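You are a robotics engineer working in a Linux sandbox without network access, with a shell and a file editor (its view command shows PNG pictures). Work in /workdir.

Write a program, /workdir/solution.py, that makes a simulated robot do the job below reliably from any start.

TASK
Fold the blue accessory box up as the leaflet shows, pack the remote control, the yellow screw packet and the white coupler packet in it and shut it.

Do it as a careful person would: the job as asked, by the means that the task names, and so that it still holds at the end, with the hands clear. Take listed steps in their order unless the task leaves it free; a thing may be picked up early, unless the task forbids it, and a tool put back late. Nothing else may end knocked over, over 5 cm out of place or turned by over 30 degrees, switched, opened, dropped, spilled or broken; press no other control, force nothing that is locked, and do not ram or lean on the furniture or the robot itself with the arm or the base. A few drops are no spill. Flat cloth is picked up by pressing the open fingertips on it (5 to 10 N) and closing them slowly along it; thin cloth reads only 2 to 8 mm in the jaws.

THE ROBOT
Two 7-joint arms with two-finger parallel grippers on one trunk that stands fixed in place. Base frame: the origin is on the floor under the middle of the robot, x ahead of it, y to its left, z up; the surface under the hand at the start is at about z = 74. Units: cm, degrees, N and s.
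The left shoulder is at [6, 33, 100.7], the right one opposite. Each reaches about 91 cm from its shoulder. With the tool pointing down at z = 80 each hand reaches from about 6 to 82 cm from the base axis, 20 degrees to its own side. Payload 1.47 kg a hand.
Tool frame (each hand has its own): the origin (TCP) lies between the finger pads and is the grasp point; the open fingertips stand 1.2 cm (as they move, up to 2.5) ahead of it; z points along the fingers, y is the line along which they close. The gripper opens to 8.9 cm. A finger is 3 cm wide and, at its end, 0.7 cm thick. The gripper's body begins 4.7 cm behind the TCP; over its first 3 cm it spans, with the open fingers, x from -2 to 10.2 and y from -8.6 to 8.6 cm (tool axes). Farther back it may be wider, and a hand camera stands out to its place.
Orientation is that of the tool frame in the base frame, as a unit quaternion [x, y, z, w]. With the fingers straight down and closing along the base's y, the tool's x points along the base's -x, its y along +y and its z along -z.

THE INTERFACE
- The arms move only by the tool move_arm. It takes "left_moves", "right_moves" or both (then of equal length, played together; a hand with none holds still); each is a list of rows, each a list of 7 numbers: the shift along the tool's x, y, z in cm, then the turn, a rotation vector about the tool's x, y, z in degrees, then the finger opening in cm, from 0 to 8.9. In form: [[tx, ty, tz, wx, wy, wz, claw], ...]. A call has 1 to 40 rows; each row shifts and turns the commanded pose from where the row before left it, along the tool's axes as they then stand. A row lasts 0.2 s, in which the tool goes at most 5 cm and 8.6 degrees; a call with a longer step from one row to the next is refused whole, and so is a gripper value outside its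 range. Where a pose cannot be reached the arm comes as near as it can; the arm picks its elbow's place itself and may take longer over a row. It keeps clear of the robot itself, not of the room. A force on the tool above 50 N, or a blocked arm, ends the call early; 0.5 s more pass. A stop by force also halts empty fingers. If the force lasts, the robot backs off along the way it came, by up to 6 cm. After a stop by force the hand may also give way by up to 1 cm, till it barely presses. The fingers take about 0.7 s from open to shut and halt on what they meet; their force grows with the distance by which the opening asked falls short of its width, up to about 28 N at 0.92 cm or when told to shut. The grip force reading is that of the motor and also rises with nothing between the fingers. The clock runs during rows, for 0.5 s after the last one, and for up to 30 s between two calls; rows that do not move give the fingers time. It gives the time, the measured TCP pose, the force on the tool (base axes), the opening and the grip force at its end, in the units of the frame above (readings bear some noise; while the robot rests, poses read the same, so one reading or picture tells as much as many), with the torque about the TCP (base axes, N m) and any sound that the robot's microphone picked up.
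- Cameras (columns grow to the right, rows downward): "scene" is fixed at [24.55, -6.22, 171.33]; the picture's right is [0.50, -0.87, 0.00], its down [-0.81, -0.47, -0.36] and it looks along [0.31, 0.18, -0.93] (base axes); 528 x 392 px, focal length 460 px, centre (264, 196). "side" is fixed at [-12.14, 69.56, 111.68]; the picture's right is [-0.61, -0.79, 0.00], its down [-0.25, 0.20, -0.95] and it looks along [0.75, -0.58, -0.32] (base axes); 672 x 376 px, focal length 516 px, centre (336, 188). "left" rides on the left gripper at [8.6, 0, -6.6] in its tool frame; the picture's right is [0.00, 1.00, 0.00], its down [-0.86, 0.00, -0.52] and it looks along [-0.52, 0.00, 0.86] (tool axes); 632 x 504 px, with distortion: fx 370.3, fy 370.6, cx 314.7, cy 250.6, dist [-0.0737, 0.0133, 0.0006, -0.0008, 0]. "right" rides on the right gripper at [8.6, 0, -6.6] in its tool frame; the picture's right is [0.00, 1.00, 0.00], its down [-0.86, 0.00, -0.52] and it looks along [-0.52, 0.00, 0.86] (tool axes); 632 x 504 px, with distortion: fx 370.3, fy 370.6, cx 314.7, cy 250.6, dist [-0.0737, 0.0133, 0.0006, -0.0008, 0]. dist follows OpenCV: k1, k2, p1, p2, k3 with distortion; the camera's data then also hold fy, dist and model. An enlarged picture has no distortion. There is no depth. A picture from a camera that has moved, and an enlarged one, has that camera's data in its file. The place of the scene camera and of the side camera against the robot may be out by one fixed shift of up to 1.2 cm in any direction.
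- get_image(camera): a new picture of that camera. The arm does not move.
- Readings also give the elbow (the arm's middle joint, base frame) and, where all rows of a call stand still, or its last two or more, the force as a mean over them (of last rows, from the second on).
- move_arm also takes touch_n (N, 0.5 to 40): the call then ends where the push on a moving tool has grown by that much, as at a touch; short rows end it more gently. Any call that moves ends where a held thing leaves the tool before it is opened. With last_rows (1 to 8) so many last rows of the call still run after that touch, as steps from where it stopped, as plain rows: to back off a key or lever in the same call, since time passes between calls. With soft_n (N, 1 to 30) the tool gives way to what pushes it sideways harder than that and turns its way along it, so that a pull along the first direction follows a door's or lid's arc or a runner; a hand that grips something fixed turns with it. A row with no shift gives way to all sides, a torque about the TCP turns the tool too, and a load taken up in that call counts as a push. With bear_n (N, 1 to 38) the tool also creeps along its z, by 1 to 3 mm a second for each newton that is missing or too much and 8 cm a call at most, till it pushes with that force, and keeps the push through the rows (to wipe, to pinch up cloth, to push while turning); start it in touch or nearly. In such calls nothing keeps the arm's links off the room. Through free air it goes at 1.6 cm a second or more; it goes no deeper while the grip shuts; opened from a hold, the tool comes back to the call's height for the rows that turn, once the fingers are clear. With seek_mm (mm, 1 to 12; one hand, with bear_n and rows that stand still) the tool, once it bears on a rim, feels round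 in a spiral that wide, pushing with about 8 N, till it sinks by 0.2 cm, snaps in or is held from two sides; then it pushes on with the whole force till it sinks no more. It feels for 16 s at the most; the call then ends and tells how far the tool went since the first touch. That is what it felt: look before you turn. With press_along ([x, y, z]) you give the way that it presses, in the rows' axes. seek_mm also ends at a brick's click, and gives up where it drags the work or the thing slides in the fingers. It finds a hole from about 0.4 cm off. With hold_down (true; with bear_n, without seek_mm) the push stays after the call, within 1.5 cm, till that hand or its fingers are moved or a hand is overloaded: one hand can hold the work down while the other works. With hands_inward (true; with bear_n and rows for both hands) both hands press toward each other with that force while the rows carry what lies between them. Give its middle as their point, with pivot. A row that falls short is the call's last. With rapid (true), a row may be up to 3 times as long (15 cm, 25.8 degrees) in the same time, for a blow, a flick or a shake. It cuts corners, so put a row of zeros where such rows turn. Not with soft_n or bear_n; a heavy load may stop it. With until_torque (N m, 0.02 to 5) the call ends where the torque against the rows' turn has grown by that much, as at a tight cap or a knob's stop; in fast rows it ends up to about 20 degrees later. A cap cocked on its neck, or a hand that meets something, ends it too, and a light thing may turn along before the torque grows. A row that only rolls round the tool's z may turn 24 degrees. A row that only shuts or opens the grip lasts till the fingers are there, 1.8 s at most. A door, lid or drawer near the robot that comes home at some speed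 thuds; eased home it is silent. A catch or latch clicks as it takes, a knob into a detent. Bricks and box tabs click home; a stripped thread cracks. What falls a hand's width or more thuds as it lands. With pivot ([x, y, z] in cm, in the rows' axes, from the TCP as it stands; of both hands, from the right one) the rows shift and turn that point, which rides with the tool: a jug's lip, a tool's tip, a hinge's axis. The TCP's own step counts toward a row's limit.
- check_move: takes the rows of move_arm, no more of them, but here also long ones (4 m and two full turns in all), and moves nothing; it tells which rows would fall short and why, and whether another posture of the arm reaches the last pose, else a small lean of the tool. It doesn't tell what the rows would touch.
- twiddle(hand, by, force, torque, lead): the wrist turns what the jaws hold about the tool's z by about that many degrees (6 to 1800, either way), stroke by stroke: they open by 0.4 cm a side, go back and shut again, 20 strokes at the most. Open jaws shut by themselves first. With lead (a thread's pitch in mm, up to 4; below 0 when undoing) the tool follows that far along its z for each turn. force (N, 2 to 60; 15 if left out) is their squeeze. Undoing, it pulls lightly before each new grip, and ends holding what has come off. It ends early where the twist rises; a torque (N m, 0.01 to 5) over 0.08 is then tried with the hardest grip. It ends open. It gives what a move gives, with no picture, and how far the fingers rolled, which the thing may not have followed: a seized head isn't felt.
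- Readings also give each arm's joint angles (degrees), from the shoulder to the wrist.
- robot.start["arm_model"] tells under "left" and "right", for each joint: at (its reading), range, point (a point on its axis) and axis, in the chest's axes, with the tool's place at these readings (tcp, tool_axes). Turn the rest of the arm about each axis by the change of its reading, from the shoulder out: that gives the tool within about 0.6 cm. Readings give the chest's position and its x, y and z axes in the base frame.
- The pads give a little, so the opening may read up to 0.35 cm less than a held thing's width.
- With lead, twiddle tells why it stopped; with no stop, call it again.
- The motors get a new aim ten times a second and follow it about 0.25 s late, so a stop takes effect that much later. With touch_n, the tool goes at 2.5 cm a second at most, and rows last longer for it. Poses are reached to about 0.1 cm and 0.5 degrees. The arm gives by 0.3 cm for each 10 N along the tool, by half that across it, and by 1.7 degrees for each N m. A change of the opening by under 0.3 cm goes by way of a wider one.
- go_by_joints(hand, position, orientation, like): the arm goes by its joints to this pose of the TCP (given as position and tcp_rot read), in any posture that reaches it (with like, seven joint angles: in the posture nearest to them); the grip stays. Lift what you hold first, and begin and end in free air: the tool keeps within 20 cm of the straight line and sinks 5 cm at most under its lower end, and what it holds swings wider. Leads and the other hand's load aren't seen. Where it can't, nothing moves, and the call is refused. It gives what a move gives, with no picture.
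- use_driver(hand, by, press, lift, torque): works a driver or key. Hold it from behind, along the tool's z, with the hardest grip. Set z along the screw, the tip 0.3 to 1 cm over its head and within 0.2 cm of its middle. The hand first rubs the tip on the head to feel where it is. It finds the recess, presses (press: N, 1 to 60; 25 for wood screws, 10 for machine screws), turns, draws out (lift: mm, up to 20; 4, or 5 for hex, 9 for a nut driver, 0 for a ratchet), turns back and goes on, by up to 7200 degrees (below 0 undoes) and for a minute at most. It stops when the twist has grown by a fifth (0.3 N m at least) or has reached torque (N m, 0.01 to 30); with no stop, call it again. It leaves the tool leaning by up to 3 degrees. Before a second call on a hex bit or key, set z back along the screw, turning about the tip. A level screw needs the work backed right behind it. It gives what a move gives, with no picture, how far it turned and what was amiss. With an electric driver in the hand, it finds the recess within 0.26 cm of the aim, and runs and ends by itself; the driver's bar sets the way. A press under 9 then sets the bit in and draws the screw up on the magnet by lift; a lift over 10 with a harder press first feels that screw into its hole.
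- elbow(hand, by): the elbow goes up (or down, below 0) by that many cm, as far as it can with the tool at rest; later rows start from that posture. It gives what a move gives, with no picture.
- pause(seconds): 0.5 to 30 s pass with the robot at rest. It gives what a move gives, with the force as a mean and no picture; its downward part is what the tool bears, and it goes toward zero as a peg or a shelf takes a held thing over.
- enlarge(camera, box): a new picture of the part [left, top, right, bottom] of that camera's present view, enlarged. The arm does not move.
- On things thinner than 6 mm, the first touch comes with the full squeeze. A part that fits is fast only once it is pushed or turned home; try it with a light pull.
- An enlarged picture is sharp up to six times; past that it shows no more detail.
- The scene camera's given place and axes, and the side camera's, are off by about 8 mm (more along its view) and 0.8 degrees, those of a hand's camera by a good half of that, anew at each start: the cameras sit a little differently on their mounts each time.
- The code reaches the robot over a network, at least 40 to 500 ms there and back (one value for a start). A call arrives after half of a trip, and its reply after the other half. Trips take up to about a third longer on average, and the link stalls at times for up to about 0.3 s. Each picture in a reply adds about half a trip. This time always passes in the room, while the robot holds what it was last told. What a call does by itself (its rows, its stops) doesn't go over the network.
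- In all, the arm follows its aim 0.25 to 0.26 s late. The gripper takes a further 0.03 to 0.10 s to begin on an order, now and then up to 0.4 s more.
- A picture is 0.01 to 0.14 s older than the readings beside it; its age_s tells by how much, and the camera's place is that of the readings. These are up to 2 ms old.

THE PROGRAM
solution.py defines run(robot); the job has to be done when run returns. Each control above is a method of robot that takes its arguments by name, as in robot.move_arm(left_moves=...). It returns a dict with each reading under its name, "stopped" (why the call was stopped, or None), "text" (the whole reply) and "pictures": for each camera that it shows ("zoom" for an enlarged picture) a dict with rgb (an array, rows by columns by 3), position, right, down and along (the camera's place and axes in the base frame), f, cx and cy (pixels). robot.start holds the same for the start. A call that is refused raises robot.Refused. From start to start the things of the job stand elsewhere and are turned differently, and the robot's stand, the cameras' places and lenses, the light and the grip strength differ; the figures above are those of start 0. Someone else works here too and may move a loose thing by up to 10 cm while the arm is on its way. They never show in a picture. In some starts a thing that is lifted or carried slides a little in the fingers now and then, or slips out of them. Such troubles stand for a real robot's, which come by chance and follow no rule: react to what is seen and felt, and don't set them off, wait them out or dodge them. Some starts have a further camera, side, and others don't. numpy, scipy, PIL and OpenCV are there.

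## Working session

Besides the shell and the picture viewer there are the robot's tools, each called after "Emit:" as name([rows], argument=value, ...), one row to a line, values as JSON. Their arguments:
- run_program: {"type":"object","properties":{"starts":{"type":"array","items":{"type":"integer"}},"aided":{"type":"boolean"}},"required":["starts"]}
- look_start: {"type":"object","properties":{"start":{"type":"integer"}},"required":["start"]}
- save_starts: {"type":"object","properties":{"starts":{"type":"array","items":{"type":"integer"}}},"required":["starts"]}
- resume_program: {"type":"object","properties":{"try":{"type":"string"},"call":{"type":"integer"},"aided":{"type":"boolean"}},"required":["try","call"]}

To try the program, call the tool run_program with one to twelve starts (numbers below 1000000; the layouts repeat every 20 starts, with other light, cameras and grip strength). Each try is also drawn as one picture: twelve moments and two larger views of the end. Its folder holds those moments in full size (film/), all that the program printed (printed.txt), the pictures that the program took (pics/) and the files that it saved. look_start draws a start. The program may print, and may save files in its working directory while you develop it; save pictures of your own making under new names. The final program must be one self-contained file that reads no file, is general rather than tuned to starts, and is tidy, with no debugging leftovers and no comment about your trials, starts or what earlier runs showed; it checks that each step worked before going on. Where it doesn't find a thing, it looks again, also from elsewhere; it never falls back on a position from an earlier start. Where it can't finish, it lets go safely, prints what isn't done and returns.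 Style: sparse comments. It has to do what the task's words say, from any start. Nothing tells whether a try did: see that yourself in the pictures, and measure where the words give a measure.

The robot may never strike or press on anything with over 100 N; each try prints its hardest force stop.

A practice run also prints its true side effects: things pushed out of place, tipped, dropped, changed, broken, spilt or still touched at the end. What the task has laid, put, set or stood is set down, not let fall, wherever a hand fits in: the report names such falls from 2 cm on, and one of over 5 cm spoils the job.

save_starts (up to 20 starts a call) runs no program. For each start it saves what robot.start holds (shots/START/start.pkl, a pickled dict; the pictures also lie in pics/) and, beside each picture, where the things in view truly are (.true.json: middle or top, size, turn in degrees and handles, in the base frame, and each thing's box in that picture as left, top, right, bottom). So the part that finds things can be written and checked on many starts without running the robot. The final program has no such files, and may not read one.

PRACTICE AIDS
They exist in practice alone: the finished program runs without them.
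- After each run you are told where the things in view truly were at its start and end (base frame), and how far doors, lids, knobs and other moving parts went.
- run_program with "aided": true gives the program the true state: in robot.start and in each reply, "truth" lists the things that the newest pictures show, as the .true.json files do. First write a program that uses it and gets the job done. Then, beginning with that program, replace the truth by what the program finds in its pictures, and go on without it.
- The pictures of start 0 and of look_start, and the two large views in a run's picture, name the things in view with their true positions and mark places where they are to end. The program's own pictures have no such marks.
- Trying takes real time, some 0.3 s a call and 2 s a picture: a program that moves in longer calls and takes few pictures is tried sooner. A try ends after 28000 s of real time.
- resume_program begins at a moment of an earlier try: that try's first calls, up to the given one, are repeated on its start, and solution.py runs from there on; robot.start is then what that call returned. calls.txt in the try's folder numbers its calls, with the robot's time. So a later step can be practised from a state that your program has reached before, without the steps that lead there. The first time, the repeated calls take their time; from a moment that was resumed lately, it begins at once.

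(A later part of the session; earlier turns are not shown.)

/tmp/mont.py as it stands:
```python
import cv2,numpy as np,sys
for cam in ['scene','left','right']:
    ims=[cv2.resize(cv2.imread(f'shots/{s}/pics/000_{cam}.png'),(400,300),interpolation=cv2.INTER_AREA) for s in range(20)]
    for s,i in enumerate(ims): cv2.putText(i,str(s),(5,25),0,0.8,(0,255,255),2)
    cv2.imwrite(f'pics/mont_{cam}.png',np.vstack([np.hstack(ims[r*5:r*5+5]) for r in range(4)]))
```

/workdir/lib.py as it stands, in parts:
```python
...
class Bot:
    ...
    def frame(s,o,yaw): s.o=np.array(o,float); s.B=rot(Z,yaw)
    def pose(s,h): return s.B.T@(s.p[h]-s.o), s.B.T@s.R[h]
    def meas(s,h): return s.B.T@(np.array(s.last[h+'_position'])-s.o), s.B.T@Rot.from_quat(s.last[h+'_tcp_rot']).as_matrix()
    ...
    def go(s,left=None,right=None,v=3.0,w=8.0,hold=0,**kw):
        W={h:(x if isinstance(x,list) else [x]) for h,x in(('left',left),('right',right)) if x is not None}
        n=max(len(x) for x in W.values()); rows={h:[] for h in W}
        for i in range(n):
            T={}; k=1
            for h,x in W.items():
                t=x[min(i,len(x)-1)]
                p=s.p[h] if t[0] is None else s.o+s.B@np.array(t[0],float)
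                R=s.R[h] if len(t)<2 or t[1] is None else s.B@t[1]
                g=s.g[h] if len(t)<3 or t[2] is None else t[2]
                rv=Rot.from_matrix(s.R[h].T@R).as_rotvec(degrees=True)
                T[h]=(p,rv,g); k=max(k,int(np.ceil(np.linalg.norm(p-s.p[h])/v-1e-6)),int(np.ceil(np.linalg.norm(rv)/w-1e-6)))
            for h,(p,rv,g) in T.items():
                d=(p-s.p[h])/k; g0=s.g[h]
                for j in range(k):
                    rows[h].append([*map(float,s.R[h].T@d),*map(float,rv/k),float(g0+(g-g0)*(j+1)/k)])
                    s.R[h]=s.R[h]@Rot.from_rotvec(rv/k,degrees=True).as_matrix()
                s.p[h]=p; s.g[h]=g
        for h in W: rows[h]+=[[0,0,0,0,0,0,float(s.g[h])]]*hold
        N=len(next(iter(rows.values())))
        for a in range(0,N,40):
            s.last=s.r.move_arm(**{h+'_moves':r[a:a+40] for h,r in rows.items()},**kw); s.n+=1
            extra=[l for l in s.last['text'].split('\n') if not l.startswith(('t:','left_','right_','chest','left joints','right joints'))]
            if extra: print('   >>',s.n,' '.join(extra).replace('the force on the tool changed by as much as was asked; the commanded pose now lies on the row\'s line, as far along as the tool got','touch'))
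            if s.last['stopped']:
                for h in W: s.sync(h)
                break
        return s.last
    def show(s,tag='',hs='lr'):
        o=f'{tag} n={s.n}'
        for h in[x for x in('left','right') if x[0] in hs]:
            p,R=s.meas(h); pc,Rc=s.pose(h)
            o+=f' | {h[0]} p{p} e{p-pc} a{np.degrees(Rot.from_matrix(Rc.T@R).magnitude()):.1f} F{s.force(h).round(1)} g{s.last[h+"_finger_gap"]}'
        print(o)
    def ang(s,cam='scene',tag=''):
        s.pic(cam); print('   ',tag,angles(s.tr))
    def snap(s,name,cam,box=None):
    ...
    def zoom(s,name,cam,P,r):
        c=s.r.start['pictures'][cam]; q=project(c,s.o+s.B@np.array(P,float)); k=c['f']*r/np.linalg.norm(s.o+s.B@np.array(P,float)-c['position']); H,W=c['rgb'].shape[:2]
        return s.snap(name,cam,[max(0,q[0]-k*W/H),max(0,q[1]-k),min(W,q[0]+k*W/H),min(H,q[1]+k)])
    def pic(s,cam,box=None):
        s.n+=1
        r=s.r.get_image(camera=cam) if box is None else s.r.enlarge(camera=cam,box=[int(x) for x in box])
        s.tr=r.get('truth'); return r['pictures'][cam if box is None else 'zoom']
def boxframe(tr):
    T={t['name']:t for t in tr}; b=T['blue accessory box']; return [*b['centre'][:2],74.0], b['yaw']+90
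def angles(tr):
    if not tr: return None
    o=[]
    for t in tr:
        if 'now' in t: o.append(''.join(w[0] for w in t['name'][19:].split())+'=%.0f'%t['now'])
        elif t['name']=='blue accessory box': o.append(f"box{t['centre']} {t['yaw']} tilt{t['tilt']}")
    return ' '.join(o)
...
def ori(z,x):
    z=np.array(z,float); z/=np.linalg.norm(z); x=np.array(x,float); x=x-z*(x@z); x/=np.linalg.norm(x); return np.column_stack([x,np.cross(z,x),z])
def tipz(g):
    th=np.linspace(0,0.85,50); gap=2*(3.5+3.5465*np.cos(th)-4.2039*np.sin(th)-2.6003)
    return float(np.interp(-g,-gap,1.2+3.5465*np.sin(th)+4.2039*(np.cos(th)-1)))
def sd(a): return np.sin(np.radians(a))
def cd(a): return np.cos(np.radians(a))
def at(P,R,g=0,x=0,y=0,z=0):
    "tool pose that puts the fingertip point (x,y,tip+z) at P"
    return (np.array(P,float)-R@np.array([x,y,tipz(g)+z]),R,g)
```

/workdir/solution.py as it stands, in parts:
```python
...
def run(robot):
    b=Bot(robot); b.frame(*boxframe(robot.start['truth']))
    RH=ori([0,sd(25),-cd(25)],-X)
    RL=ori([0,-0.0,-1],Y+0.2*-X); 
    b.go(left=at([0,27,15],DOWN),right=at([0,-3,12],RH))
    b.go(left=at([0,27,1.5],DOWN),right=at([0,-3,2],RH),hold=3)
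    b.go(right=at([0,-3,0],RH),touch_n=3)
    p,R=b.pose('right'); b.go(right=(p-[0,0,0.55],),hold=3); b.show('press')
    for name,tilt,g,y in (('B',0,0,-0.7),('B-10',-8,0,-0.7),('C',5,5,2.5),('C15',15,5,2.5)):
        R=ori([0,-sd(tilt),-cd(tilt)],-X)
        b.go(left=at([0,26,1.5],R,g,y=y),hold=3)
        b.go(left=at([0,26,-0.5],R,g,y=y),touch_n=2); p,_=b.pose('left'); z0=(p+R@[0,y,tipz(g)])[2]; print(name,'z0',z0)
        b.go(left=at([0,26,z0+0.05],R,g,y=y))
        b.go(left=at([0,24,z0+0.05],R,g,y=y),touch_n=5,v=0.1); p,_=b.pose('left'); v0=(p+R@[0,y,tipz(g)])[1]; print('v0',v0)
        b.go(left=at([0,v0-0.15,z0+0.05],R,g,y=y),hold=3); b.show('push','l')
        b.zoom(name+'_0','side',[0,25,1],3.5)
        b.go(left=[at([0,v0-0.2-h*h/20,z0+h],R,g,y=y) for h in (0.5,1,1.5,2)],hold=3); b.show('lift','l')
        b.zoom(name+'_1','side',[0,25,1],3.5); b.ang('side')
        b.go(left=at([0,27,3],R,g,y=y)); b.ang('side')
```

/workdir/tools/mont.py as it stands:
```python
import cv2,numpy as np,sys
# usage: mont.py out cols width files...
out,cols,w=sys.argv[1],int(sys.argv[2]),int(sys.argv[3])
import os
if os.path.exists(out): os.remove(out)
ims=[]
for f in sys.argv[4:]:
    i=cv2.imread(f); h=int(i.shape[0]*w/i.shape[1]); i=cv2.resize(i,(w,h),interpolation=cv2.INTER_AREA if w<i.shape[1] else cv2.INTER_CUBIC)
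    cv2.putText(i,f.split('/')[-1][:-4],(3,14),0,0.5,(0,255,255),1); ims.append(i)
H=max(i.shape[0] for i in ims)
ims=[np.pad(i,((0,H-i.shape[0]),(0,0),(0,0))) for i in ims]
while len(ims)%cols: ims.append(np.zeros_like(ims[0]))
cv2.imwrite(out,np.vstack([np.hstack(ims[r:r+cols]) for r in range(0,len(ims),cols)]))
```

Emit:
run_program(starts=[0], aided=true)

```text
start 0: the program ran to its end; ended at 63 s after 48 calls; force stops 0; side effects: none; picture: runs/005_start0/film.png
truly, at the start (base frame, cm): blue accessory box middle [38.7, 15.6, 74.1], turned -89.0 degrees; remote control middle [59.8, -2.4, 75.8], turned -82.0 degrees; blue accessory box inside top [39.1, 15.6, 74.3], turned -89.0 degrees; yellow screw packet middle [60.9, -9.7, 75.8], turned -82.0 degrees; white coupler packet middle [62.0, -17.1, 75.8], turned -82.0 degrees; blue accessory box left outer wall middle [38.4, 29.1, 74.1], turned to 0.0 degrees (shut 90.0, open 0.0); blue accessory box back wall middle [48.5, 15.8, 74.1], turned to -0.0 degrees (shut 90.0, open 0.0); blue accessory box left back ear middle [48.1, 28.1, 74.1], turned to 0.0 degrees (shut 90.0, open 0.0); blue accessory box left wall top middle [38.3, 33.1, 74.1], turned to 0.0 degrees (shut 90.0, open 0.0); blue accessory box front wall middle [28.9, 15.4, 74.1], turned to 0.0 degrees (shut 90.0, open 0.0); blue accessory box left front ear middle [28.7, 27.7, 74.1], turned to -0.0 degrees (shut 90.0, open 0.0); blue accessory box left inner wall middle [38.2, 37.0, 74.1], turned to 0.0 degrees (shut 90.0, open 0.0); blue accessory box lid middle [58.1, 16.0, 74.1], turned to -0.0 degrees (shut 90.0, open 0.0); blue accessory box right inner wall middle [39.1, -5.8, 74.1], turned to 0.0 degrees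 (shut 90.0, open 0.0); blue accessory box left lid wing middle [57.9, 27.5, 74.1], turned to 0.0 degrees (shut 90.0, open 0.0); red t-shirt middle [37.0, -37.0, 77.3]
truly, at the end (base frame, cm): blue accessory box middle [39.1, 14.5, 74.1], turned -87.0 degrees; remote control middle [60.3, -2.9, 75.8], turned -83.0 degrees; blue accessory box inside top [39.5, 14.5, 74.3], turned -87.0 degrees; yellow screw packet middle [61.2, -10.2, 75.8], turned -83.0 degrees; white coupler packet middle [62.0, -17.6, 75.8], turned -83.0 degrees; blue accessory box left inner wall middle [38.1, 35.9, 74.2], turned to 0.5 degrees (shut 90.0, open 0.0); blue accessory box front wall middle [29.3, 14.1, 74.2], turned to 0.0 degrees (shut 90.0, open 0.0); blue accessory box left wall top middle [38.3, 32.0, 74.2], turned to 0.3 degrees (shut 90.0, open 0.0); blue accessory box right outer wall middle [39.7, 1.0, 74.2], turned to 0.0 degrees (shut 90.0, open 0.0); blue accessory box back wall middle [48.9, 15.0, 74.2], turned to 0.0 degrees (shut 90.0, open 0.0); blue accessory box right front ear middle [30.0, 1.8, 74.2], turned to 0.0 degrees (shut 90.0, open 0.0); blue accessory box right back ear middle [49.3, 2.7, 74.2], turned to 0.0 degrees (shut 90.0, open 0.0); blue accessory box left outer wall middle [38.5, 28.0, 74.1], turned to 0.0 degrees (shut 90.0, open 0.0); blue accessory box right wall top middle [39.8, -2.9, 74.2], turned to -0.0 degrees (shut 90.0, open 0.0); blue accessory box left back ear middle [48.2, 27.2, 74.2], turned to 0.0 degrees (shut 90.0, open 0.0); blue accessory box left front ear middle [28.9, 26.3, 74.2], turned to 0.0 degrees (shut 90.0, open 0.0)
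truly, parts that move: blue accessory box left outer wall turns from 90 (shut) to 0 (open) degrees: 0 at the start, 0 to 0 on the way, 0 at the end; blue accessory box back wall turns from 90 (shut) to 0 (open) degrees: -0 at the start, -0 to -0 on the way, 0 at the end; blue accessory box left back ear turns from 90 (shut) to 0 (open) degrees: 0 at the start, 0 to 0 on the way, 0 at the end; blue accessory box left wall top turns from 90 (shut) to 0 (open) degrees: 0 at the start, 0 to 0.9 on the way, 0.3 at the end; blue accessory box front wall turns from 90 (shut) to 0 (open) degrees: 0 at the start, 0 to 0 on the way, 0 at the end; blue accessory box left front ear turns from 90 (shut) to 0 (open) degrees: -0 at the start, -0 to -0 on the way, 0 at the end; blue accessory box left inner wall turns from 90 (shut) to 0 (open) degrees: 0 at the start, 0 to 1.1 on the way, 0.5 at the end; blue accessory box lid turns from 90 (shut) to 0 (open) degrees: -0 at the start, -0 to -0 on the way, -0 at the end
   >> 3 stopped in row 1 (right hand): touch
press n=4 | l p[-0.04 27.02  3.82] e[-0.04  0.02 -0.12] a0.4 F[-0.1 -0.1  0.2] g0.02 | r p[-0.   -4.14  2.6 ] e[0.   0.01 0.46] a0.1 F[-2.6 -2.9  8.8] g0.0
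   >> 6 stopped in row 1 (left hand): touch
B z0 0.014980896184078052
   >> 8 stopped in row 16 (left hand): touch
v0 24.673466036821303
push n=9 | l p[-0.03 25.27  2.48] e[-0.03  0.05 -0.02] a0.2 F[-0.1  1.5  0.1] g0.02
lift n=11 | l p[ 0.12 25.05  4.48] e[0.12 0.08 0.03] a0.2 F[-0.   0.   0.1] g0.02
     box[38.8, 15.3, 74.1] -88.0 tilt0 liw=1 lwt=1 row=0 fw=0 bw=0 low=-0 rfe=0 rbe=0 rwt=0 lbe=0 lfe=-0
     box[38.8, 15.3, 74.1] -88.0 tilt0 liw=1 row=0 fw=0 bw=0 lwt=1 rfe=0 rbe=0 rwt=0 low=-0 riw=0 lfe=-0
   >> 17 stopped in row 1 (left hand): touch
B-10 z0 -0.03874283595667238
v0 24.0
push n=20 | l p[-0.13 24.34  2.52] e[-0.13  0.13  0.  ] a0.2 F[-0.6  1.7 -0.1] g0.02
lift n=22 | l p[-0.01 24.03  4.47] e[-0.01  0.08  0.  ] a0.2 F[-0.2 -0.1 -0. ] g0.02
     box[39.1, 14.5, 74.2] -87.0 tilt0 liw=1 lwt=1 fw=0 row=0 bw=-0 low=-0 rfe=0 rbe=0 rwt=0 lbe=0 lfe=0
     box[39.1, 14.5, 74.1] -87.0 tilt0 liw=1 fw=0 row=0 bw=0 lwt=1 rfe=0 rbe=0 rwt=0 low=-0 lfe=0 riw=-0
   >> 28 stopped in row 1 (left hand): touch
C z0 0.09272709949536484
   >> 30 stopped in row 20 (left hand): touch
v0 24.056136325966865
push n=31 | l p[-0.02 21.74  2.63] e[-0.02  0.13  0.02] a0.3 F[ 0.1 -0.3  0.1] g4.98
lift n=33 | l p[-0.05 21.36  4.57] e[-0.05  0.    0.01] a0.3 F[-0.2 -0.1  0.1] g4.98
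     box[39.1, 14.5, 74.1] -87.0 tilt0 liw=0 lwt=0 low=-0 fw=0 row=0 bw=0 rfe=0 rbe=0 lbe=0 rwt=-0 lfe=0
     box[39.1, 14.5, 74.1] -87.0 tilt0 liw=0 lwt=0 fw=0 row=0 bw=0 rfe=0 low=-0 rbe=0 rwt=-0 lbe=0 lfe=0
   >> 39 stopped in row 1 (left hand): touch
C15 z0 0.1619152243385713
   >> 41 stopped in row 17 (left hand): touch
v0 24.483240580869662
push n=42 | l p[-0.03 22.5   3.08] e[-0.03  0.    0.04] a0.2 F[0.1 0.1 0.3] g4.98
lift n=44 | l p[ 0.12 22.27  5.04] e[0.12 0.02 0.05] a0.2 F[-0.1 -0.2  0.1] g4.98
     box[39.1, 14.5, 74.1] -87.0 tilt0 liw=0 lwt=0 fw=0 row=0 bw=0 low=0 rfe=0 rbe=0 rwt=-0 lbe=0 lfe=0
     box[39.1, 14.5, 74.1] -87.0 tilt0 liw=0 fw=0 lwt=0 row=0 bw=0 rfe=0 rbe=0 low=0 rwt=-0 lbe=0 lfe=0
```

```bash
cd /workdir; python3 - <<'E'
s=open('solution.py').read()
s=s.replace("p,R=b.pose('right'); b.go(right=(p-[0,0,0.55],),hold=3); b.show('press')","b.go(right=(None,),hold=5,bear_n=25,hold_down=True,press_along=[float(x) for x in RH.T@-Z]); b.show('press')")
s=s.replace("b.show('push','l')","b.show('push')").replace("b.go(left=at([0,27,3],R,g,y=y)); b.ang('side')","b.go(left=at([0,27,3],R,g,y=y))")
open('solution.py','w').write(s)
E
```

```text
(no output)
```

Emit:
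run_program(starts=[0], aided=true)

```text
start 0: the program ran to its end; ended at 61 s after 44 calls; force stops 1, the hardest at 50 N; side effects: accessory box is still touched; picture: runs/006_start0/film.png
truly, at the start (base frame, cm): blue accessory box middle [38.7, 15.6, 74.1], turned -89.0 degrees; remote control middle [59.8, -2.4, 75.8], turned -82.0 degrees; blue accessory box inside top [39.1, 15.6, 74.3], turned -89.0 degrees; yellow screw packet middle [60.9, -9.7, 75.8], turned -82.0 degrees; white coupler packet middle [62.0, -17.1, 75.8], turned -82.0 degrees; blue accessory box left outer wall middle [38.4, 29.1, 74.1], turned to 0.0 degrees (shut 90.0, open 0.0); blue accessory box back wall middle [48.5, 15.8, 74.1], turned to -0.0 degrees (shut 90.0, open 0.0); blue accessory box left back ear middle [48.1, 28.1, 74.1], turned to 0.0 degrees (shut 90.0, open 0.0); blue accessory box left wall top middle [38.3, 33.1, 74.1], turned to 0.0 degrees (shut 90.0, open 0.0); blue accessory box front wall middle [28.9, 15.4, 74.1], turned to 0.0 degrees (shut 90.0, open 0.0); blue accessory box left front ear middle [28.7, 27.7, 74.1], turned to -0.0 degrees (shut 90.0, open 0.0); blue accessory box left inner wall middle [38.2, 37.0, 74.1], turned to 0.0 degrees (shut 90.0, open 0.0); blue accessory box lid middle [58.1, 16.0, 74.1], turned to -0.0 degrees (shut 90.0, open 0.0); blue accessory box right inner wall middle [39.1, -5.8, 74.1], turned to 0.0 degrees (shut 90.0, open 0.0); blue accessory box left lid wing middle [57.9, 27.5, 74.1], turned to 0.0 degrees (shut 90.0, open 0.0); red t-shirt middle [37.0, -37.0, 77.3]
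truly, at the end (base frame, cm): blue accessory box middle [39.2, 14.5, 74.1], turned -87.0 degrees; remote control middle [60.3, -2.9, 75.8], turned -83.0 degrees; blue accessory box inside top [39.6, 14.5, 74.3], turned -87.0 degrees; yellow screw packet middle [61.2, -10.2, 75.8], turned -83.0 degrees; white coupler packet middle [62.0, -17.7, 75.8], turned -83.0 degrees; blue accessory box left inner wall middle [38.2, 35.9, 74.2], turned to 0.4 degrees (shut 90.0, open 0.0); blue accessory box front wall middle [29.4, 14.1, 74.2], turned to 0.0 degrees (shut 90.0, open 0.0); blue accessory box left wall top middle [38.4, 32.0, 74.2], turned to 0.2 degrees (shut 90.0, open 0.0); blue accessory box right outer wall middle [39.8, 1.0, 74.2], turned to 0.0 degrees (shut 90.0, open 0.0); blue accessory box back wall middle [49.0, 14.9, 74.1], turned to -0.0 degrees (shut 90.0, open 0.0); blue accessory box right front ear middle [30.1, 1.8, 74.2], turned to 0.0 degrees (shut 90.0, open 0.0); blue accessory box right back ear middle [49.4, 2.7, 74.2], turned to 0.0 degrees (shut 90.0, open 0.0); blue accessory box left outer wall middle [38.6, 28.0, 74.1], turned to -0.0 degrees (shut 90.0, open 0.0); blue accessory box right wall top middle [40.0, -3.0, 74.2], turned to -0.0 degrees (shut 90.0, open 0.0); blue accessory box left back ear middle [48.3, 27.2, 74.2], turned to 0.0 degrees (shut 90.0, open 0.0); blue accessory box left front ear middle [29.0, 26.3, 74.2], turned to 0.0 degrees (shut 90.0, open 0.0)
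truly, parts that move: blue accessory box left outer wall turns from 90 (shut) to 0 (open) degrees: 0 at the start, 0 to 4.7 on the way, -0 at the end; blue accessory box back wall turns from 90 (shut) to 0 (open) degrees: -0 at the start, -0 to -0 on the way, -0 at the end; blue accessory box left back ear turns from 90 (shut) to 0 (open) degrees: 0 at the start, 0 to 0 on the way, 0 at the end; blue accessory box left wall top turns from 90 (shut) to 0 (open) degrees: 0 at the start, 0 to 3.2 on the way, 0.2 at the end; blue accessory box front wall turns from 90 (shut) to 0 (open) degrees: 0 at the start, 0 to 0.1 on the way, 0 at the end; blue accessory box left front ear turns from 90 (shut) to 0 (open) degrees: -0 at the start, -0 to -0 on the way, 0 at the end; blue accessory box left inner wall turns from 90 (shut) to 0 (open) degrees: 0 at the start, 0 to 3 on the way, 0.4 at the end; blue accessory box lid turns from 90 (shut) to 0 (open) degrees: -0 at the start, -0 to -0 on the way, -0 at the end
ft n=11 | l p[ 0.04 25.18  4.43] e[ 0.04 -0.   -0.01] a0.2 F[-0.3  1.8 -0. ] g0.02
     box[38.9, 15.4, 74.1] -89.0 tilt0 liw=3 lwt=3 row=0 fw=0 bw=0 low=4 rfe=0 rbe=0 rwt=-0 lbe=0 lfe=-0
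   >> 14 stops so far: 1, the hardest at 50 N
   >> 15 stops so far: 1, the hardest at 50 N
   >> 16 stops so far: 1, the hardest at 50 N stopped in row 1 (left hand): touch
B-10 z0 -0.03874283595667238
   >> 17 stops so far: 1, the hardest at 50 N
   >> 18 stops so far: 1, the hardest at 50 N
v0 24.0
   >> 19 stops so far: 1, the hardest at 50 N
push n=19 | l p[-0.18 24.22  2.49] e[-0.18  0.01 -0.03] a0.3 F[-1.3  1.5  0.1] g0.02 | r p[ 0.09 -4.16  2.69] e[ 0.09 -0.    0.02] a0.6 F[ 0.1 -0.   0.3] g0.0
   >> 21 stops so far: 1, the hardest at 50 N
lift n=21 | l p[-0.21 24.    4.46] e[-0.21  0.04 -0.01] a0.3 F[-1.1  1.1 -0. ] g0.02
     box[39.2, 14.5, 74.1] -87.0 tilt0 liw=3 lwt=3 fw=0 row=0 bw=0 low=5 rfe=0 rbe=0 rwt=-0 lbe=0 lfe=0
   >> 24 stops so far: 1, the hardest at 50 N
   >> 25 stops so far: 1, the hardest at 50 N
   >> 26 stops so far: 1, the hardest at 50 N stopped in row 1 (left hand): touch
C z0 0.0627270994953637
   >> 27 stops so far: 1, the hardest at 50 N
   >> 28 stops so far: 1, the hardest at 50 N
v0 24.0
   >> 29 stops so far: 1, the hardest at 50 N
push n=29 | l p[ 0.03 21.65  2.59] e[0.03 0.1  0.01] a0.3 F[-0.  -0.3  0.1] g4.94 | r p[ 0.06 -4.17  2.68] e[ 0.06 -0.01  0.01] a0.6 F[-0.1  0.1  0.2] g0.0
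   >> 31 stops so far: 1, the hardest at 50 N
lift n=31 | l p[ 0.08 21.33  4.58] e[0.08 0.03 0.05] a0.3 F[ 0.2 -0.2 -0.1] g4.94
     box[39.2, 14.5, 74.1] -87.0 tilt0 liw=0 lwt=0 low=-0 fw=0 row=0 bw=0 rfe=0 rbe=0 lbe=0 rwt=-0 lfe=0
   >> 34 stops so far: 1, the hardest at 50 N
   >> 35 stops so far: 1, the hardest at 50 N
   >> 36 stops so far: 1, the hardest at 50 N stopped in row 1 (left hand): touch
C15 z0 0.1619152243385713
   >> 37 stops so far: 1, the hardest at 50 N
   >> 38 stops so far: 1, the hardest at 50 N stopped in row 13 (left hand): touch
v0 25.013683431495668
   >> 39 stops so far: 1, the hardest at 50 N
push n=39 | l p[-0.07 23.05  2.98] e[-0.07  0.02 -0.06] a0.2 F[ 0.  -0.4  0. ] g4.94 | r p[ 0.06 -4.17  2.68] e[ 0.06 -0.01  0.01] a0.6 F[ 0.2 -0.   0.3] g0.0
   >> 41 stops so far: 1, the hardest at 50 N
lift n=41 | l p[ 0.01 22.8   5.06] e[0.01 0.02 0.07] a0.2 F[ 0.1 -0.1  0.1] g4.94
     box[39.2, 14.5, 74.1] -87.0 tilt0 liw=0 lwt=0 fw=0 row=0 bw=-0 low=-0 rfe=0 rbe=0 rwt=-0 lbe=0 lfe=0
   >> 44 stops so far: 1, the hardest at 50 N
```

```bash
cd /workdir; head -13 runs/006_start0/printed.txt | cut -c1-300; ls runs/006_start0; python3 tools/mont.py pics/m.png 3 500 runs/006_start0/{B_0,B_1,B-10_0,B-10_1,C15_0,C15_1}.png; sed -i "s/startswith(('t:',/startswith(('stops so far','t:',/" lib.py
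```

```text
   >> 3 stopped in row 1 (right hand): touch
press n=4 | l p[-0.05 26.98  3.79] e[-0.05 -0.02 -0.15] a0.2 F[-0.1 -0.1  0.1] g0.02 | r p[ 0.06 -4.08  2.53] e[ 0.06  0.08 -0.14] a0.5 F[-5.5 -7.1 20.5] g0.0
   >> 6 stops so far: 1, the hardest at 50 N stopped in row 1 (left hand): the force on the tool passed its limit at 50 N (the readings are from after the stop); the commanded pose is now the measured one
B z0 0.004980896184072936
   >> 7 stops so far: 1, the hardest at 50 N
   >> 8 stops so far: 1, the hardest at 50 N stopped in row 15 (left hand): touch
v0 24.883957624997265
   >> 9 stops so far: 1, the hardest at 50 N
push n=9 | l p[ 0.07 25.51  2.47] e[ 0.07  0.08 -0.02] a0.1 F[-1.3  3.1 -0.1] g0.02 | r p[ 0.1  -4.15  2.68] e[0.1  0.01 0.01] a0.5 F[-0.2 -0.2  1. ] g0.0
   >> 11 stops so far: 1, the hardest at 50 N
lift n=11 | l p[ 0.04 25.18  4.43] e[ 0.04 -0.   -0.01] a0.2 F[-0.3  1.8 -0. ] g0.02
     box[38.9, 15.4, 74.1] -89.0 tilt0 liw=3 lwt=3 row=0 fw=0 bw=0 low=4 rfe=0 rbe=0 rwt=-0 lbe=0 lfe=-0
   >> 14 stops so far: 1, the hardest at 50 N
B-10_0.png
B-10_1.png
B_0.png
B_1.png
C15_0.png
C15_1.png
C_0.png
C_1.png
calls.txt
film
film.png
pics
printed.txt
solution.py
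```

View /workdir/pics/m.png

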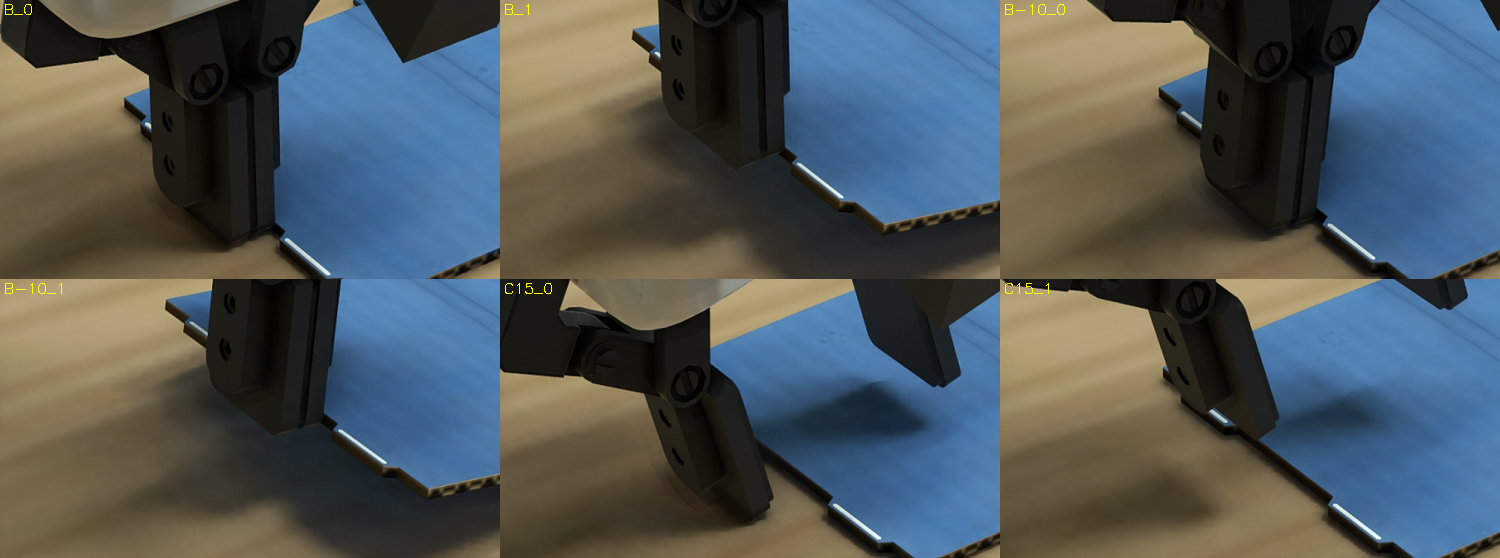

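```bash
cd /workdir; cat >> lib.py <<'E'
def tip(b,h,x=0,y=0,meas=False):
    p,R=b.meas(h) if meas else b.pose(h); return p+R@[x,y,tipz(b.g[h])]
def hold(b,h,P,R,g,f=25,lift=0.3):
    b.go(**{h:at([P[0],P[1],0.3+lift+0.3],R,g)},hold=1)
    b.go(**{h:(None,)},hold=8,bear_n=f,hold_down=True,press_along=[float(x) for x in R.T@-Z])
def reframe(b,cam='scene'):
    b.pic(cam); b.frame(*boxframe(b.tr))
E
cat > solution.py <<'E'
import sys; sys.path.insert(0,'/workdir')
from lib import *
def run(robot):
    b=Bot(robot); b.frame(*boxframe(robot.start['truth']))
    RH=ori([-sd(15),0,-cd(15)],X); R=ori(-Z,-Y)
    b.go(right=at([4,-30,25],ori(-Z,Y),7),left=at([-15,5,25],R))
    b.go(right=at([4,-4,12],RH,7))
    hold(b,'right',[4,-4],RH,7); b.show('press'); reframe(b)
    yy=0.7*np.sign(R[0,1])
    def P(a,r,t=0): return at([-6.15-r*cd(a)+t*sd(a),4,0.15+r*sd(a)+t*cd(a)],R,0,y=yy)
    b.go(left=at([-14,4,1],R,0,y=yy),hold=2)
    b.go(left=at([-14,4,0.06],R,0,y=yy),v=0.5,hold=2); b.show('down')
    b.go(left=P(0,7.1,-0.09),v=0.3,hold=2); b.show('push')
    for a in (10,20,30,40,50,60):
        b.go(left=[P(x,7.1,-0.09) for x in (a-5,a)],hold=3); b.show(f'a{a}','l'); b.ang()
    b.zoom('a60','side',[-8,4,4],10)
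    b.go(left=at([-15,4,7],R,0,y=yy)); b.ang(tag='released')
    robot.pause(seconds=10); b.ang(tag='10s')
    for a in (70,90,110,130):
        b.go(left=at([-15,4,2],R,0,y=yy))
        b.go(left=[at([-14,4,1],R,0,y=yy)]+[P(x,5.0,-0.15) for x in np.arange(20,a+1,10)],hold=3); b.show(f'b{a}'); b.ang()
        b.go(left=[P(x,5.0,-0.15) for x in np.arange(a,19,-10)]); b.ang(tag='released')
    robot.pause(seconds=10); b.ang(tag='10s')
    robot.pause(seconds=30); b.ang(tag='40s')
E
```

```text
(no output)
```

Emit:
run_program(starts=[0], aided=true)

```text
start 0: the program ran to its end; ended at 112 s after 49 calls; force stops 0; side effects: accessory box is still touched; picture: runs/007_start0/film.png
truly, at the start (base frame, cm): blue accessory box middle [38.7, 15.6, 74.1], turned -89.0 degrees; remote control middle [59.8, -2.4, 75.8], turned -82.0 degrees; blue accessory box inside top [39.1, 15.6, 74.3], turned -89.0 degrees; yellow screw packet middle [60.9, -9.7, 75.8], turned -82.0 degrees; white coupler packet middle [62.0, -17.1, 75.8], turned -82.0 degrees; blue accessory box left outer wall middle [38.4, 29.1, 74.1], turned to 0.0 degrees (shut 90.0, open 0.0); blue accessory box back wall middle [48.5, 15.8, 74.1], turned to -0.0 degrees (shut 90.0, open 0.0); blue accessory box left back ear middle [48.1, 28.1, 74.1], turned to 0.0 degrees (shut 90.0, open 0.0); blue accessory box left wall top middle [38.3, 33.1, 74.1], turned to 0.0 degrees (shut 90.0, open 0.0); blue accessory box front wall middle [28.9, 15.4, 74.1], turned to 0.0 degrees (shut 90.0, open 0.0); blue accessory box left front ear middle [28.7, 27.7, 74.1], turned to -0.0 degrees (shut 90.0, open 0.0); blue accessory box left inner wall middle [38.2, 37.0, 74.1],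 turned to 0.0 degrees (shut 90.0, open 0.0); blue accessory box lid middle [58.1, 16.0, 74.1], turned to -0.0 degrees (shut 90.0, open 0.0); blue accessory box right inner wall middle [39.1, -5.8, 74.1], turned to 0.0 degrees (shut 90.0, open 0.0); blue accessory box left lid wing middle [57.9, 27.5, 74.1], turned to 0.0 degrees (shut 90.0, open 0.0); red t-shirt middle [37.0, -37.0, 77.3]
truly, at the end (base frame, cm): blue accessory box middle [39.0, 15.9, 74.2], turned -89.0 degrees; remote control middle [59.8, -2.4, 75.8], turned -82.0 degrees; blue accessory box inside top [39.4, 15.9, 74.3], turned -89.0 degrees; yellow screw packet middle [60.9, -9.7, 75.8], turned -82.0 degrees; white coupler packet middle [62.0, -17.1, 75.8], turned -82.0 degrees; blue accessory box front wall middle [29.3, 15.6, 74.2], turned to -0.0 degrees (shut 90.0, open 0.0); blue accessory box back wall middle [48.9, 16.1, 74.1], turned to 0.0 degrees (shut 90.0, open 0.0); blue accessory box left front ear middle [29.1, 27.9, 74.2], turned to -0.0 degrees (shut 90.0, open 0.0); blue accessory box right back ear middle [49.0, 3.9, 74.2], turned to 0.1 degrees (shut 90.0, open 0.0); blue accessory box right outer wall middle [39.4, 2.4, 74.2], turned to 0.1 degrees (shut 90.0, open 0.0); blue accessory box right wall top middle [39.5, -1.6, 74.2], turned to -0.0 degrees (shut 90.0, open 0.0); blue accessory box lid middle [58.5, 16.4, 74.2], turned to -0.0 degrees (shut 90.0, open 0.0); blue accessory box left outer wall middle [38.7, 29.4, 74.2], turned to 0.0 degrees (shut 90.0, open 0.0); blue accessory box right front ear middle [29.7, 3.4, 74.2], turned to 0.0 degrees (shut 90.0, open 0.0); blue accessory box right lid wing middle [58.8, 5.0, 74.1], turned to 0.0 degrees (shut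 90.0, open 0.0); blue accessory box left back ear middle [48.4, 28.4, 74.2], turned to 0.0 degrees (shut 90.0, open 0.0)
truly, parts that move: blue accessory box left outer wall turns from 90 (shut) to 0 (open) degrees: 0 at the start, 0 to 0 on the way, 0 at the end; blue accessory box back wall turns from 90 (shut) to 0 (open) degrees: -0 at the start, -0 to -0 on the way, 0 at the end; blue accessory box left back ear turns from 90 (shut) to 0 (open) degrees: 0 at the start, 0 to 0 on the way, 0 at the end; blue accessory box left wall top turns from 90 (shut) to 0 (open) degrees: 0 at the start, 0 to 0 on the way, -0 at the end; blue accessory box front wall turns from 90 (shut) to 0 (open) degrees: 0 at the start, 0 to 0 on the way, -0 at the end; blue accessory box left front ear turns from 90 (shut) to 0 (open) degrees: -0 at the start, -0 to -0 on the way, -0 at the end; blue accessory box left inner wall turns from 90 (shut) to 0 (open) degrees: 0 at the start, 0 to 0 on the way, 0 at the end; blue accessory box lid turns from 90 (shut) to 0 (open) degrees: -0 at the start, -0 to -0 on the way, -0 at the end
2.4    4.     7.16] e[-0.06 -0.    0.08] a0.3 F[-0.   0.2 -0.2] g0.02
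     box[38.8, 15.7, 74.2] -89.0 tilt0 bw=0 fw=-0 rbe=0 row=0 lfe=-0 rwt=-0 l=-0 rfe=0 rlw=0 lbe=0 low=0
a50 n=17 | l p[-11.4    4.06   8.06] e[0.08 0.06 0.09] a0.3 F[0.1 0.1 0.1] g0.02
     box[38.8, 15.7, 74.2] -89.0 tilt0 bw=0 fw=-0 rbe=0 row=0 lfe=-0 rwt=-0 l=-0 rfe=0 low=0 rlw=0 lbe=0
a60 n=19 | l p[-10.41   4.06   8.65] e[ 0.07  0.06 -0.04] a0.3 F[ 0.  -0.1  0. ] g0.02
     box[38.8, 15.7, 74.2] -89.0 tilt0 bw=0 fw=-0 rbe=0 row=0 lfe=-0 rwt=-0 l=-0 low=0 rfe=0 rlw=0 lbe=0
    released box[38.8, 15.7, 74.2] -89.0 tilt0 bw=0 rbe=0 row=0 fw=-0 lfe=-0 rwt=-0 l=-0 rfe=0 rlw=0 lbe=0 low=0
    10s box[38.9, 15.8, 74.2] -89.0 tilt0 bw=0 rbe=0 row=0 fw=-0 lfe=-0 rwt=-0 l=-0 rfe=0 rlw=0 lbe=0 low=0
b70 n=26 | l p[-8.71  4.04  7.26] e[-0.01  0.04  0.03] a0.2 F[ 0.  -0.1 -0.4] g0.02 | r p[ 4.77 -3.81  2.3 ] e[ 0.3   0.29 -0.38] a0.8 F[-5.6 -4.2 23.8] g7.32
     box[38.9, 15.8, 74.2] -89.0 tilt0 bw=0 fw=-0 rbe=0 row=0 lfe=-0 rwt=-0 low=0 l=-0 rfe=0 rlw=0 lbe=0
    released box[38.9, 15.8, 74.2] -89.0 tilt0 fw=-0 bw=0 lfe=-0 rbe=0 row=0 rwt=-0 l=-0 low=0 rfe=0 rlw=0 lbe=0
b90 n=31 | l p[-6.92  4.02  7.65] e[0.08 0.02 0.06] a0.2 F[ 0.3 -0.2 -0.1] g0.02 | r p[ 4.79 -3.8   2.3 ] e[ 0.32  0.3  -0.38] a0.8 F[-5.4 -3.8 23.8] g7.32
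     box[38.9, 15.8, 74.2] -89.0 tilt0 bw=0 fw=-0 rbe=0 row=0 lfe=-0 low=0 rwt=-0 l=-0 rfe=0 rlw=0 lwt=-0
    released box[38.9, 15.8, 74.2] -89.0 tilt0 fw=-0 bw=0 lfe=-0 rbe=0 row=0 rwt=-0 l=-0 low=0 rfe=0 rlw=0 lbe=0
b110 n=36 | l p[-5.26  3.96  7.34] e[ 0.02 -0.04  0.01] a0.2 F[-0.2 -0.1  0.1] g0.02 | r p[ 4.79 -3.77  2.3 ] e[ 0.32  0.33 -0.38] a0.8 F[-5.2 -3.9 23.7] g7.32
     box[38.9, 15.8, 74.2] -89.0 tilt0 bw=0 fw=-0 rbe=0 row=0 lfe=-0 low=0 rwt=-0 l=-0 lwt=-0 rfe=0 rlw=0
    released box[38.9, 15.8, 74.2] -89.0 tilt0 fw=-0 bw=0 lfe=-0 rbe=0 row=0 rwt=-0 l=-0 low=0 rfe=0 rlw=0 lbe=0
b130 n=41 | l p[-3.71  3.97  6.53] e[ 0.04 -0.03  0.02] a0.2 F[ 0.2 -0.1  0.2] g0.02 | r p[ 4.82 -3.72  2.29] e[ 0.34  0.38 -0.39] a0.9 F[-5.4 -4.6 24.9] g7.37
     box[39.0, 15.8, 74.2] -89.0 tilt0 bw=0 fw=-0 rbe=0 row=0 lfe=-0 low=0 rwt=-0 lwt=-0 l=-0 rfe=0 rlw=0
    released box[39.0, 15.8, 74.2] -89.0 tilt0 fw=-0 bw=0 lfe=-0 rbe=0 row=0 rwt=-0 l=-0 low=0 rfe=0 rlw=0 lbe=0
    10s box[39.0, 15.8, 74.2] -89.0 tilt0 fw=-0 bw=0 lfe=-0 rbe=0 row=0 rwt=-0 l=-0 low=0 rfe=0 rlw=0 lbe=0
    40s box[39.0, 15.9, 74.2] -89.0 tilt0 fw=-0 bw=0 lfe=-0 rbe=0 row=0 rwt=-0 l=-0 low=0 rfe=0 rlw=0 lbe=0
```

```bash
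cd /workdir; head -8 runs/007_start0/printed.txt | cut -c1-220;  python3 tools/mont.py pics/m.png 2 600 runs/007_start0/a60.png runs/007_start0/film/03*
```

```text
press n=4 | l p[-15.15   4.99  27.47] e[-0.15 -0.01  0.03] a0.3 F[-0.1 -0.1 -0.2] g0.02 | r p[ 4.59 -3.71  2.3 ] e[ 0.11  0.29 -0.38] a0.8 F[-6.6 -4.3 20.1] g7.32
down n=7 | l p[-14.78   4.     2.57] e[-0.08 -0.    0.07] a0.2 F[0.  0.  0.1] g0.02 | r p[ 4.61 -3.79  2.3 ] e[ 0.14  0.31 -0.38] a0.8 F[-7.7 -4.9 25.2] g7.32
push n=8 | l p[-13.96   3.92   2.56] e[-0.01 -0.08  0.06] a0.3 F[-0.6 -0.1  1.3] g0.02 | r p[ 4.62 -3.79  2.3 ] e[ 0.15  0.31 -0.38] a0.7 F[-7.8 -5.1 25.1] g7.32
a10 n=9 | l p[-13.91   3.98   3.78] e[-0.05 -0.02  0.05] a0.3 F[ 0.2  0.1 -0.2] g0.02
     box[38.8, 15.7, 74.2] -89.0 tilt0 bw=0 fw=-0 lfe=-0 rbe=0 row=0 rwt=-0 l=-0 rfe=0 rlw=0 lbe=0 low=0
a20 n=11 | l p[-13.63   4.05   4.86] e[-0.08  0.05 -0.07] a0.3 F[-0.   0.   0.2] g0.02
     box[38.8, 15.7, 74.2] -89.0 tilt0 bw=0 fw=-0 rbe=0 lfe=-0 row=0 rwt=-0 l=-0 rfe=0 rlw=0 lbe=0 low=0
a30 n=13 | l p[-13.19   3.99   6.07] e[-0.15 -0.01  0.01] a0.3 F[ 0.1 -0.   0.2] g0.02
```

View /workdir/pics/m.png

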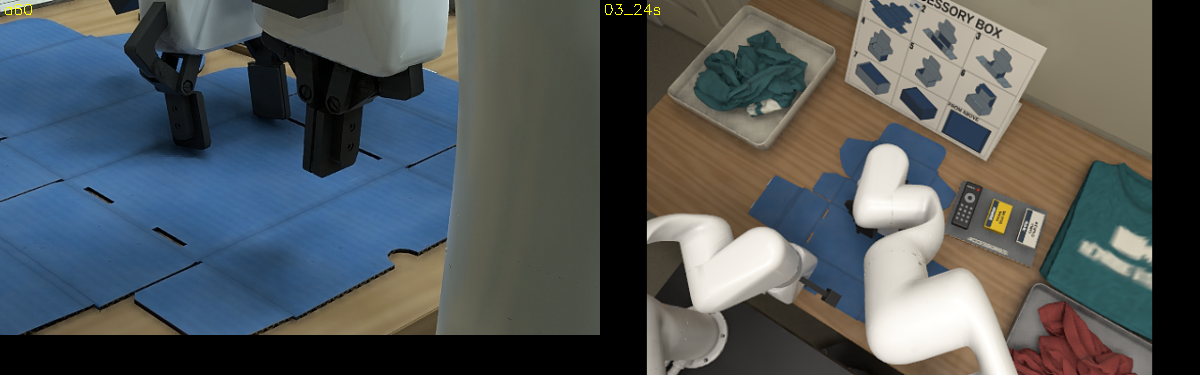

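```bash
cd /workdir; python3 - <<'E'
s=open('lib.py').read()
s=s.replace("""    def ang(s,cam='scene',tag=''):
        s.pic(cam); print('   ',tag,angles(s.tr))""","""    def ang(s,keys=None,tag='',cam='scene'):
        s.pic(cam); a=angles(s.tr)
        if keys: a=' '.join(x for x in a.replace(', ',',').split() if x.split('=')[0] in keys.split() or (x[:3]=='box' and 'box' in keys))
        print('   ',tag,a)""")
open('lib.py','w').write(s)
E
cat > solution.py <<'E'
import sys; sys.path.insert(0,'/workdir')
from lib import *
def run(robot):
    b=Bot(robot); b.frame(*boxframe(robot.start['truth']))
    RH=ori(-Z,X); R=ori(-Z,-Y)
    b.go(right=at([4,-30,25],ori(-Z,Y),7),left=at([-15,5,25],R))
    b.go(right=at([4.5,-4,12],RH,7))
    hold(b,'right',[4.5,-4],RH,7,15); b.show('press'); reframe(b)
    yy=0.7*np.sign(R[0,1])
    def P(a,r,t=0): return at([-6.15-r*cd(a)+t*sd(a),3,0.15+r*sd(a)+t*cd(a)],R,0,y=yy)
    b.go(left=at([-14,3,1],R,0,y=yy),hold=2)
    b.go(left=at([-14,3,-0.08],R,0,y=yy),v=0.3,hold=2); b.show('down','l')
    b.go(left=P(0,6.95,-0.2),v=0.3,hold=2); b.show('push')
    for a in (10,20,30,40,50,60):
        b.go(left=[P(x,7.0,-0.2) for x in (a-5,a)],hold=3); b.show(f'a{a}','l'); b.ang('fw box')
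    b.zoom('a60','side',[-8,4,4],10)
    b.go(left=at([-15,3,7],R,0,y=yy)); b.ang('fw',tag='released')
    robot.pause(seconds=10); b.ang('fw',tag='10s')
    for a in (70,90,110,130):
        b.go(left=at([-15,3,2],R,0,y=yy))
        b.go(left=[at([-14,3,1],R,0,y=yy)]+[P(x,5.0,-0.15) for x in np.arange(20,a+1,10)],hold=8); b.show(f'b{a}','l'); b.ang('fw box')
        b.go(left=[P(x,5.0,-0.15) for x in np.arange(a,19,-10)]); b.ang('fw',tag='released')
    robot.pause(seconds=10); b.ang('fw',tag='10s')
    robot.pause(seconds=30); b.ang('fw',tag='40s')
E
```

```text
(no output)
```

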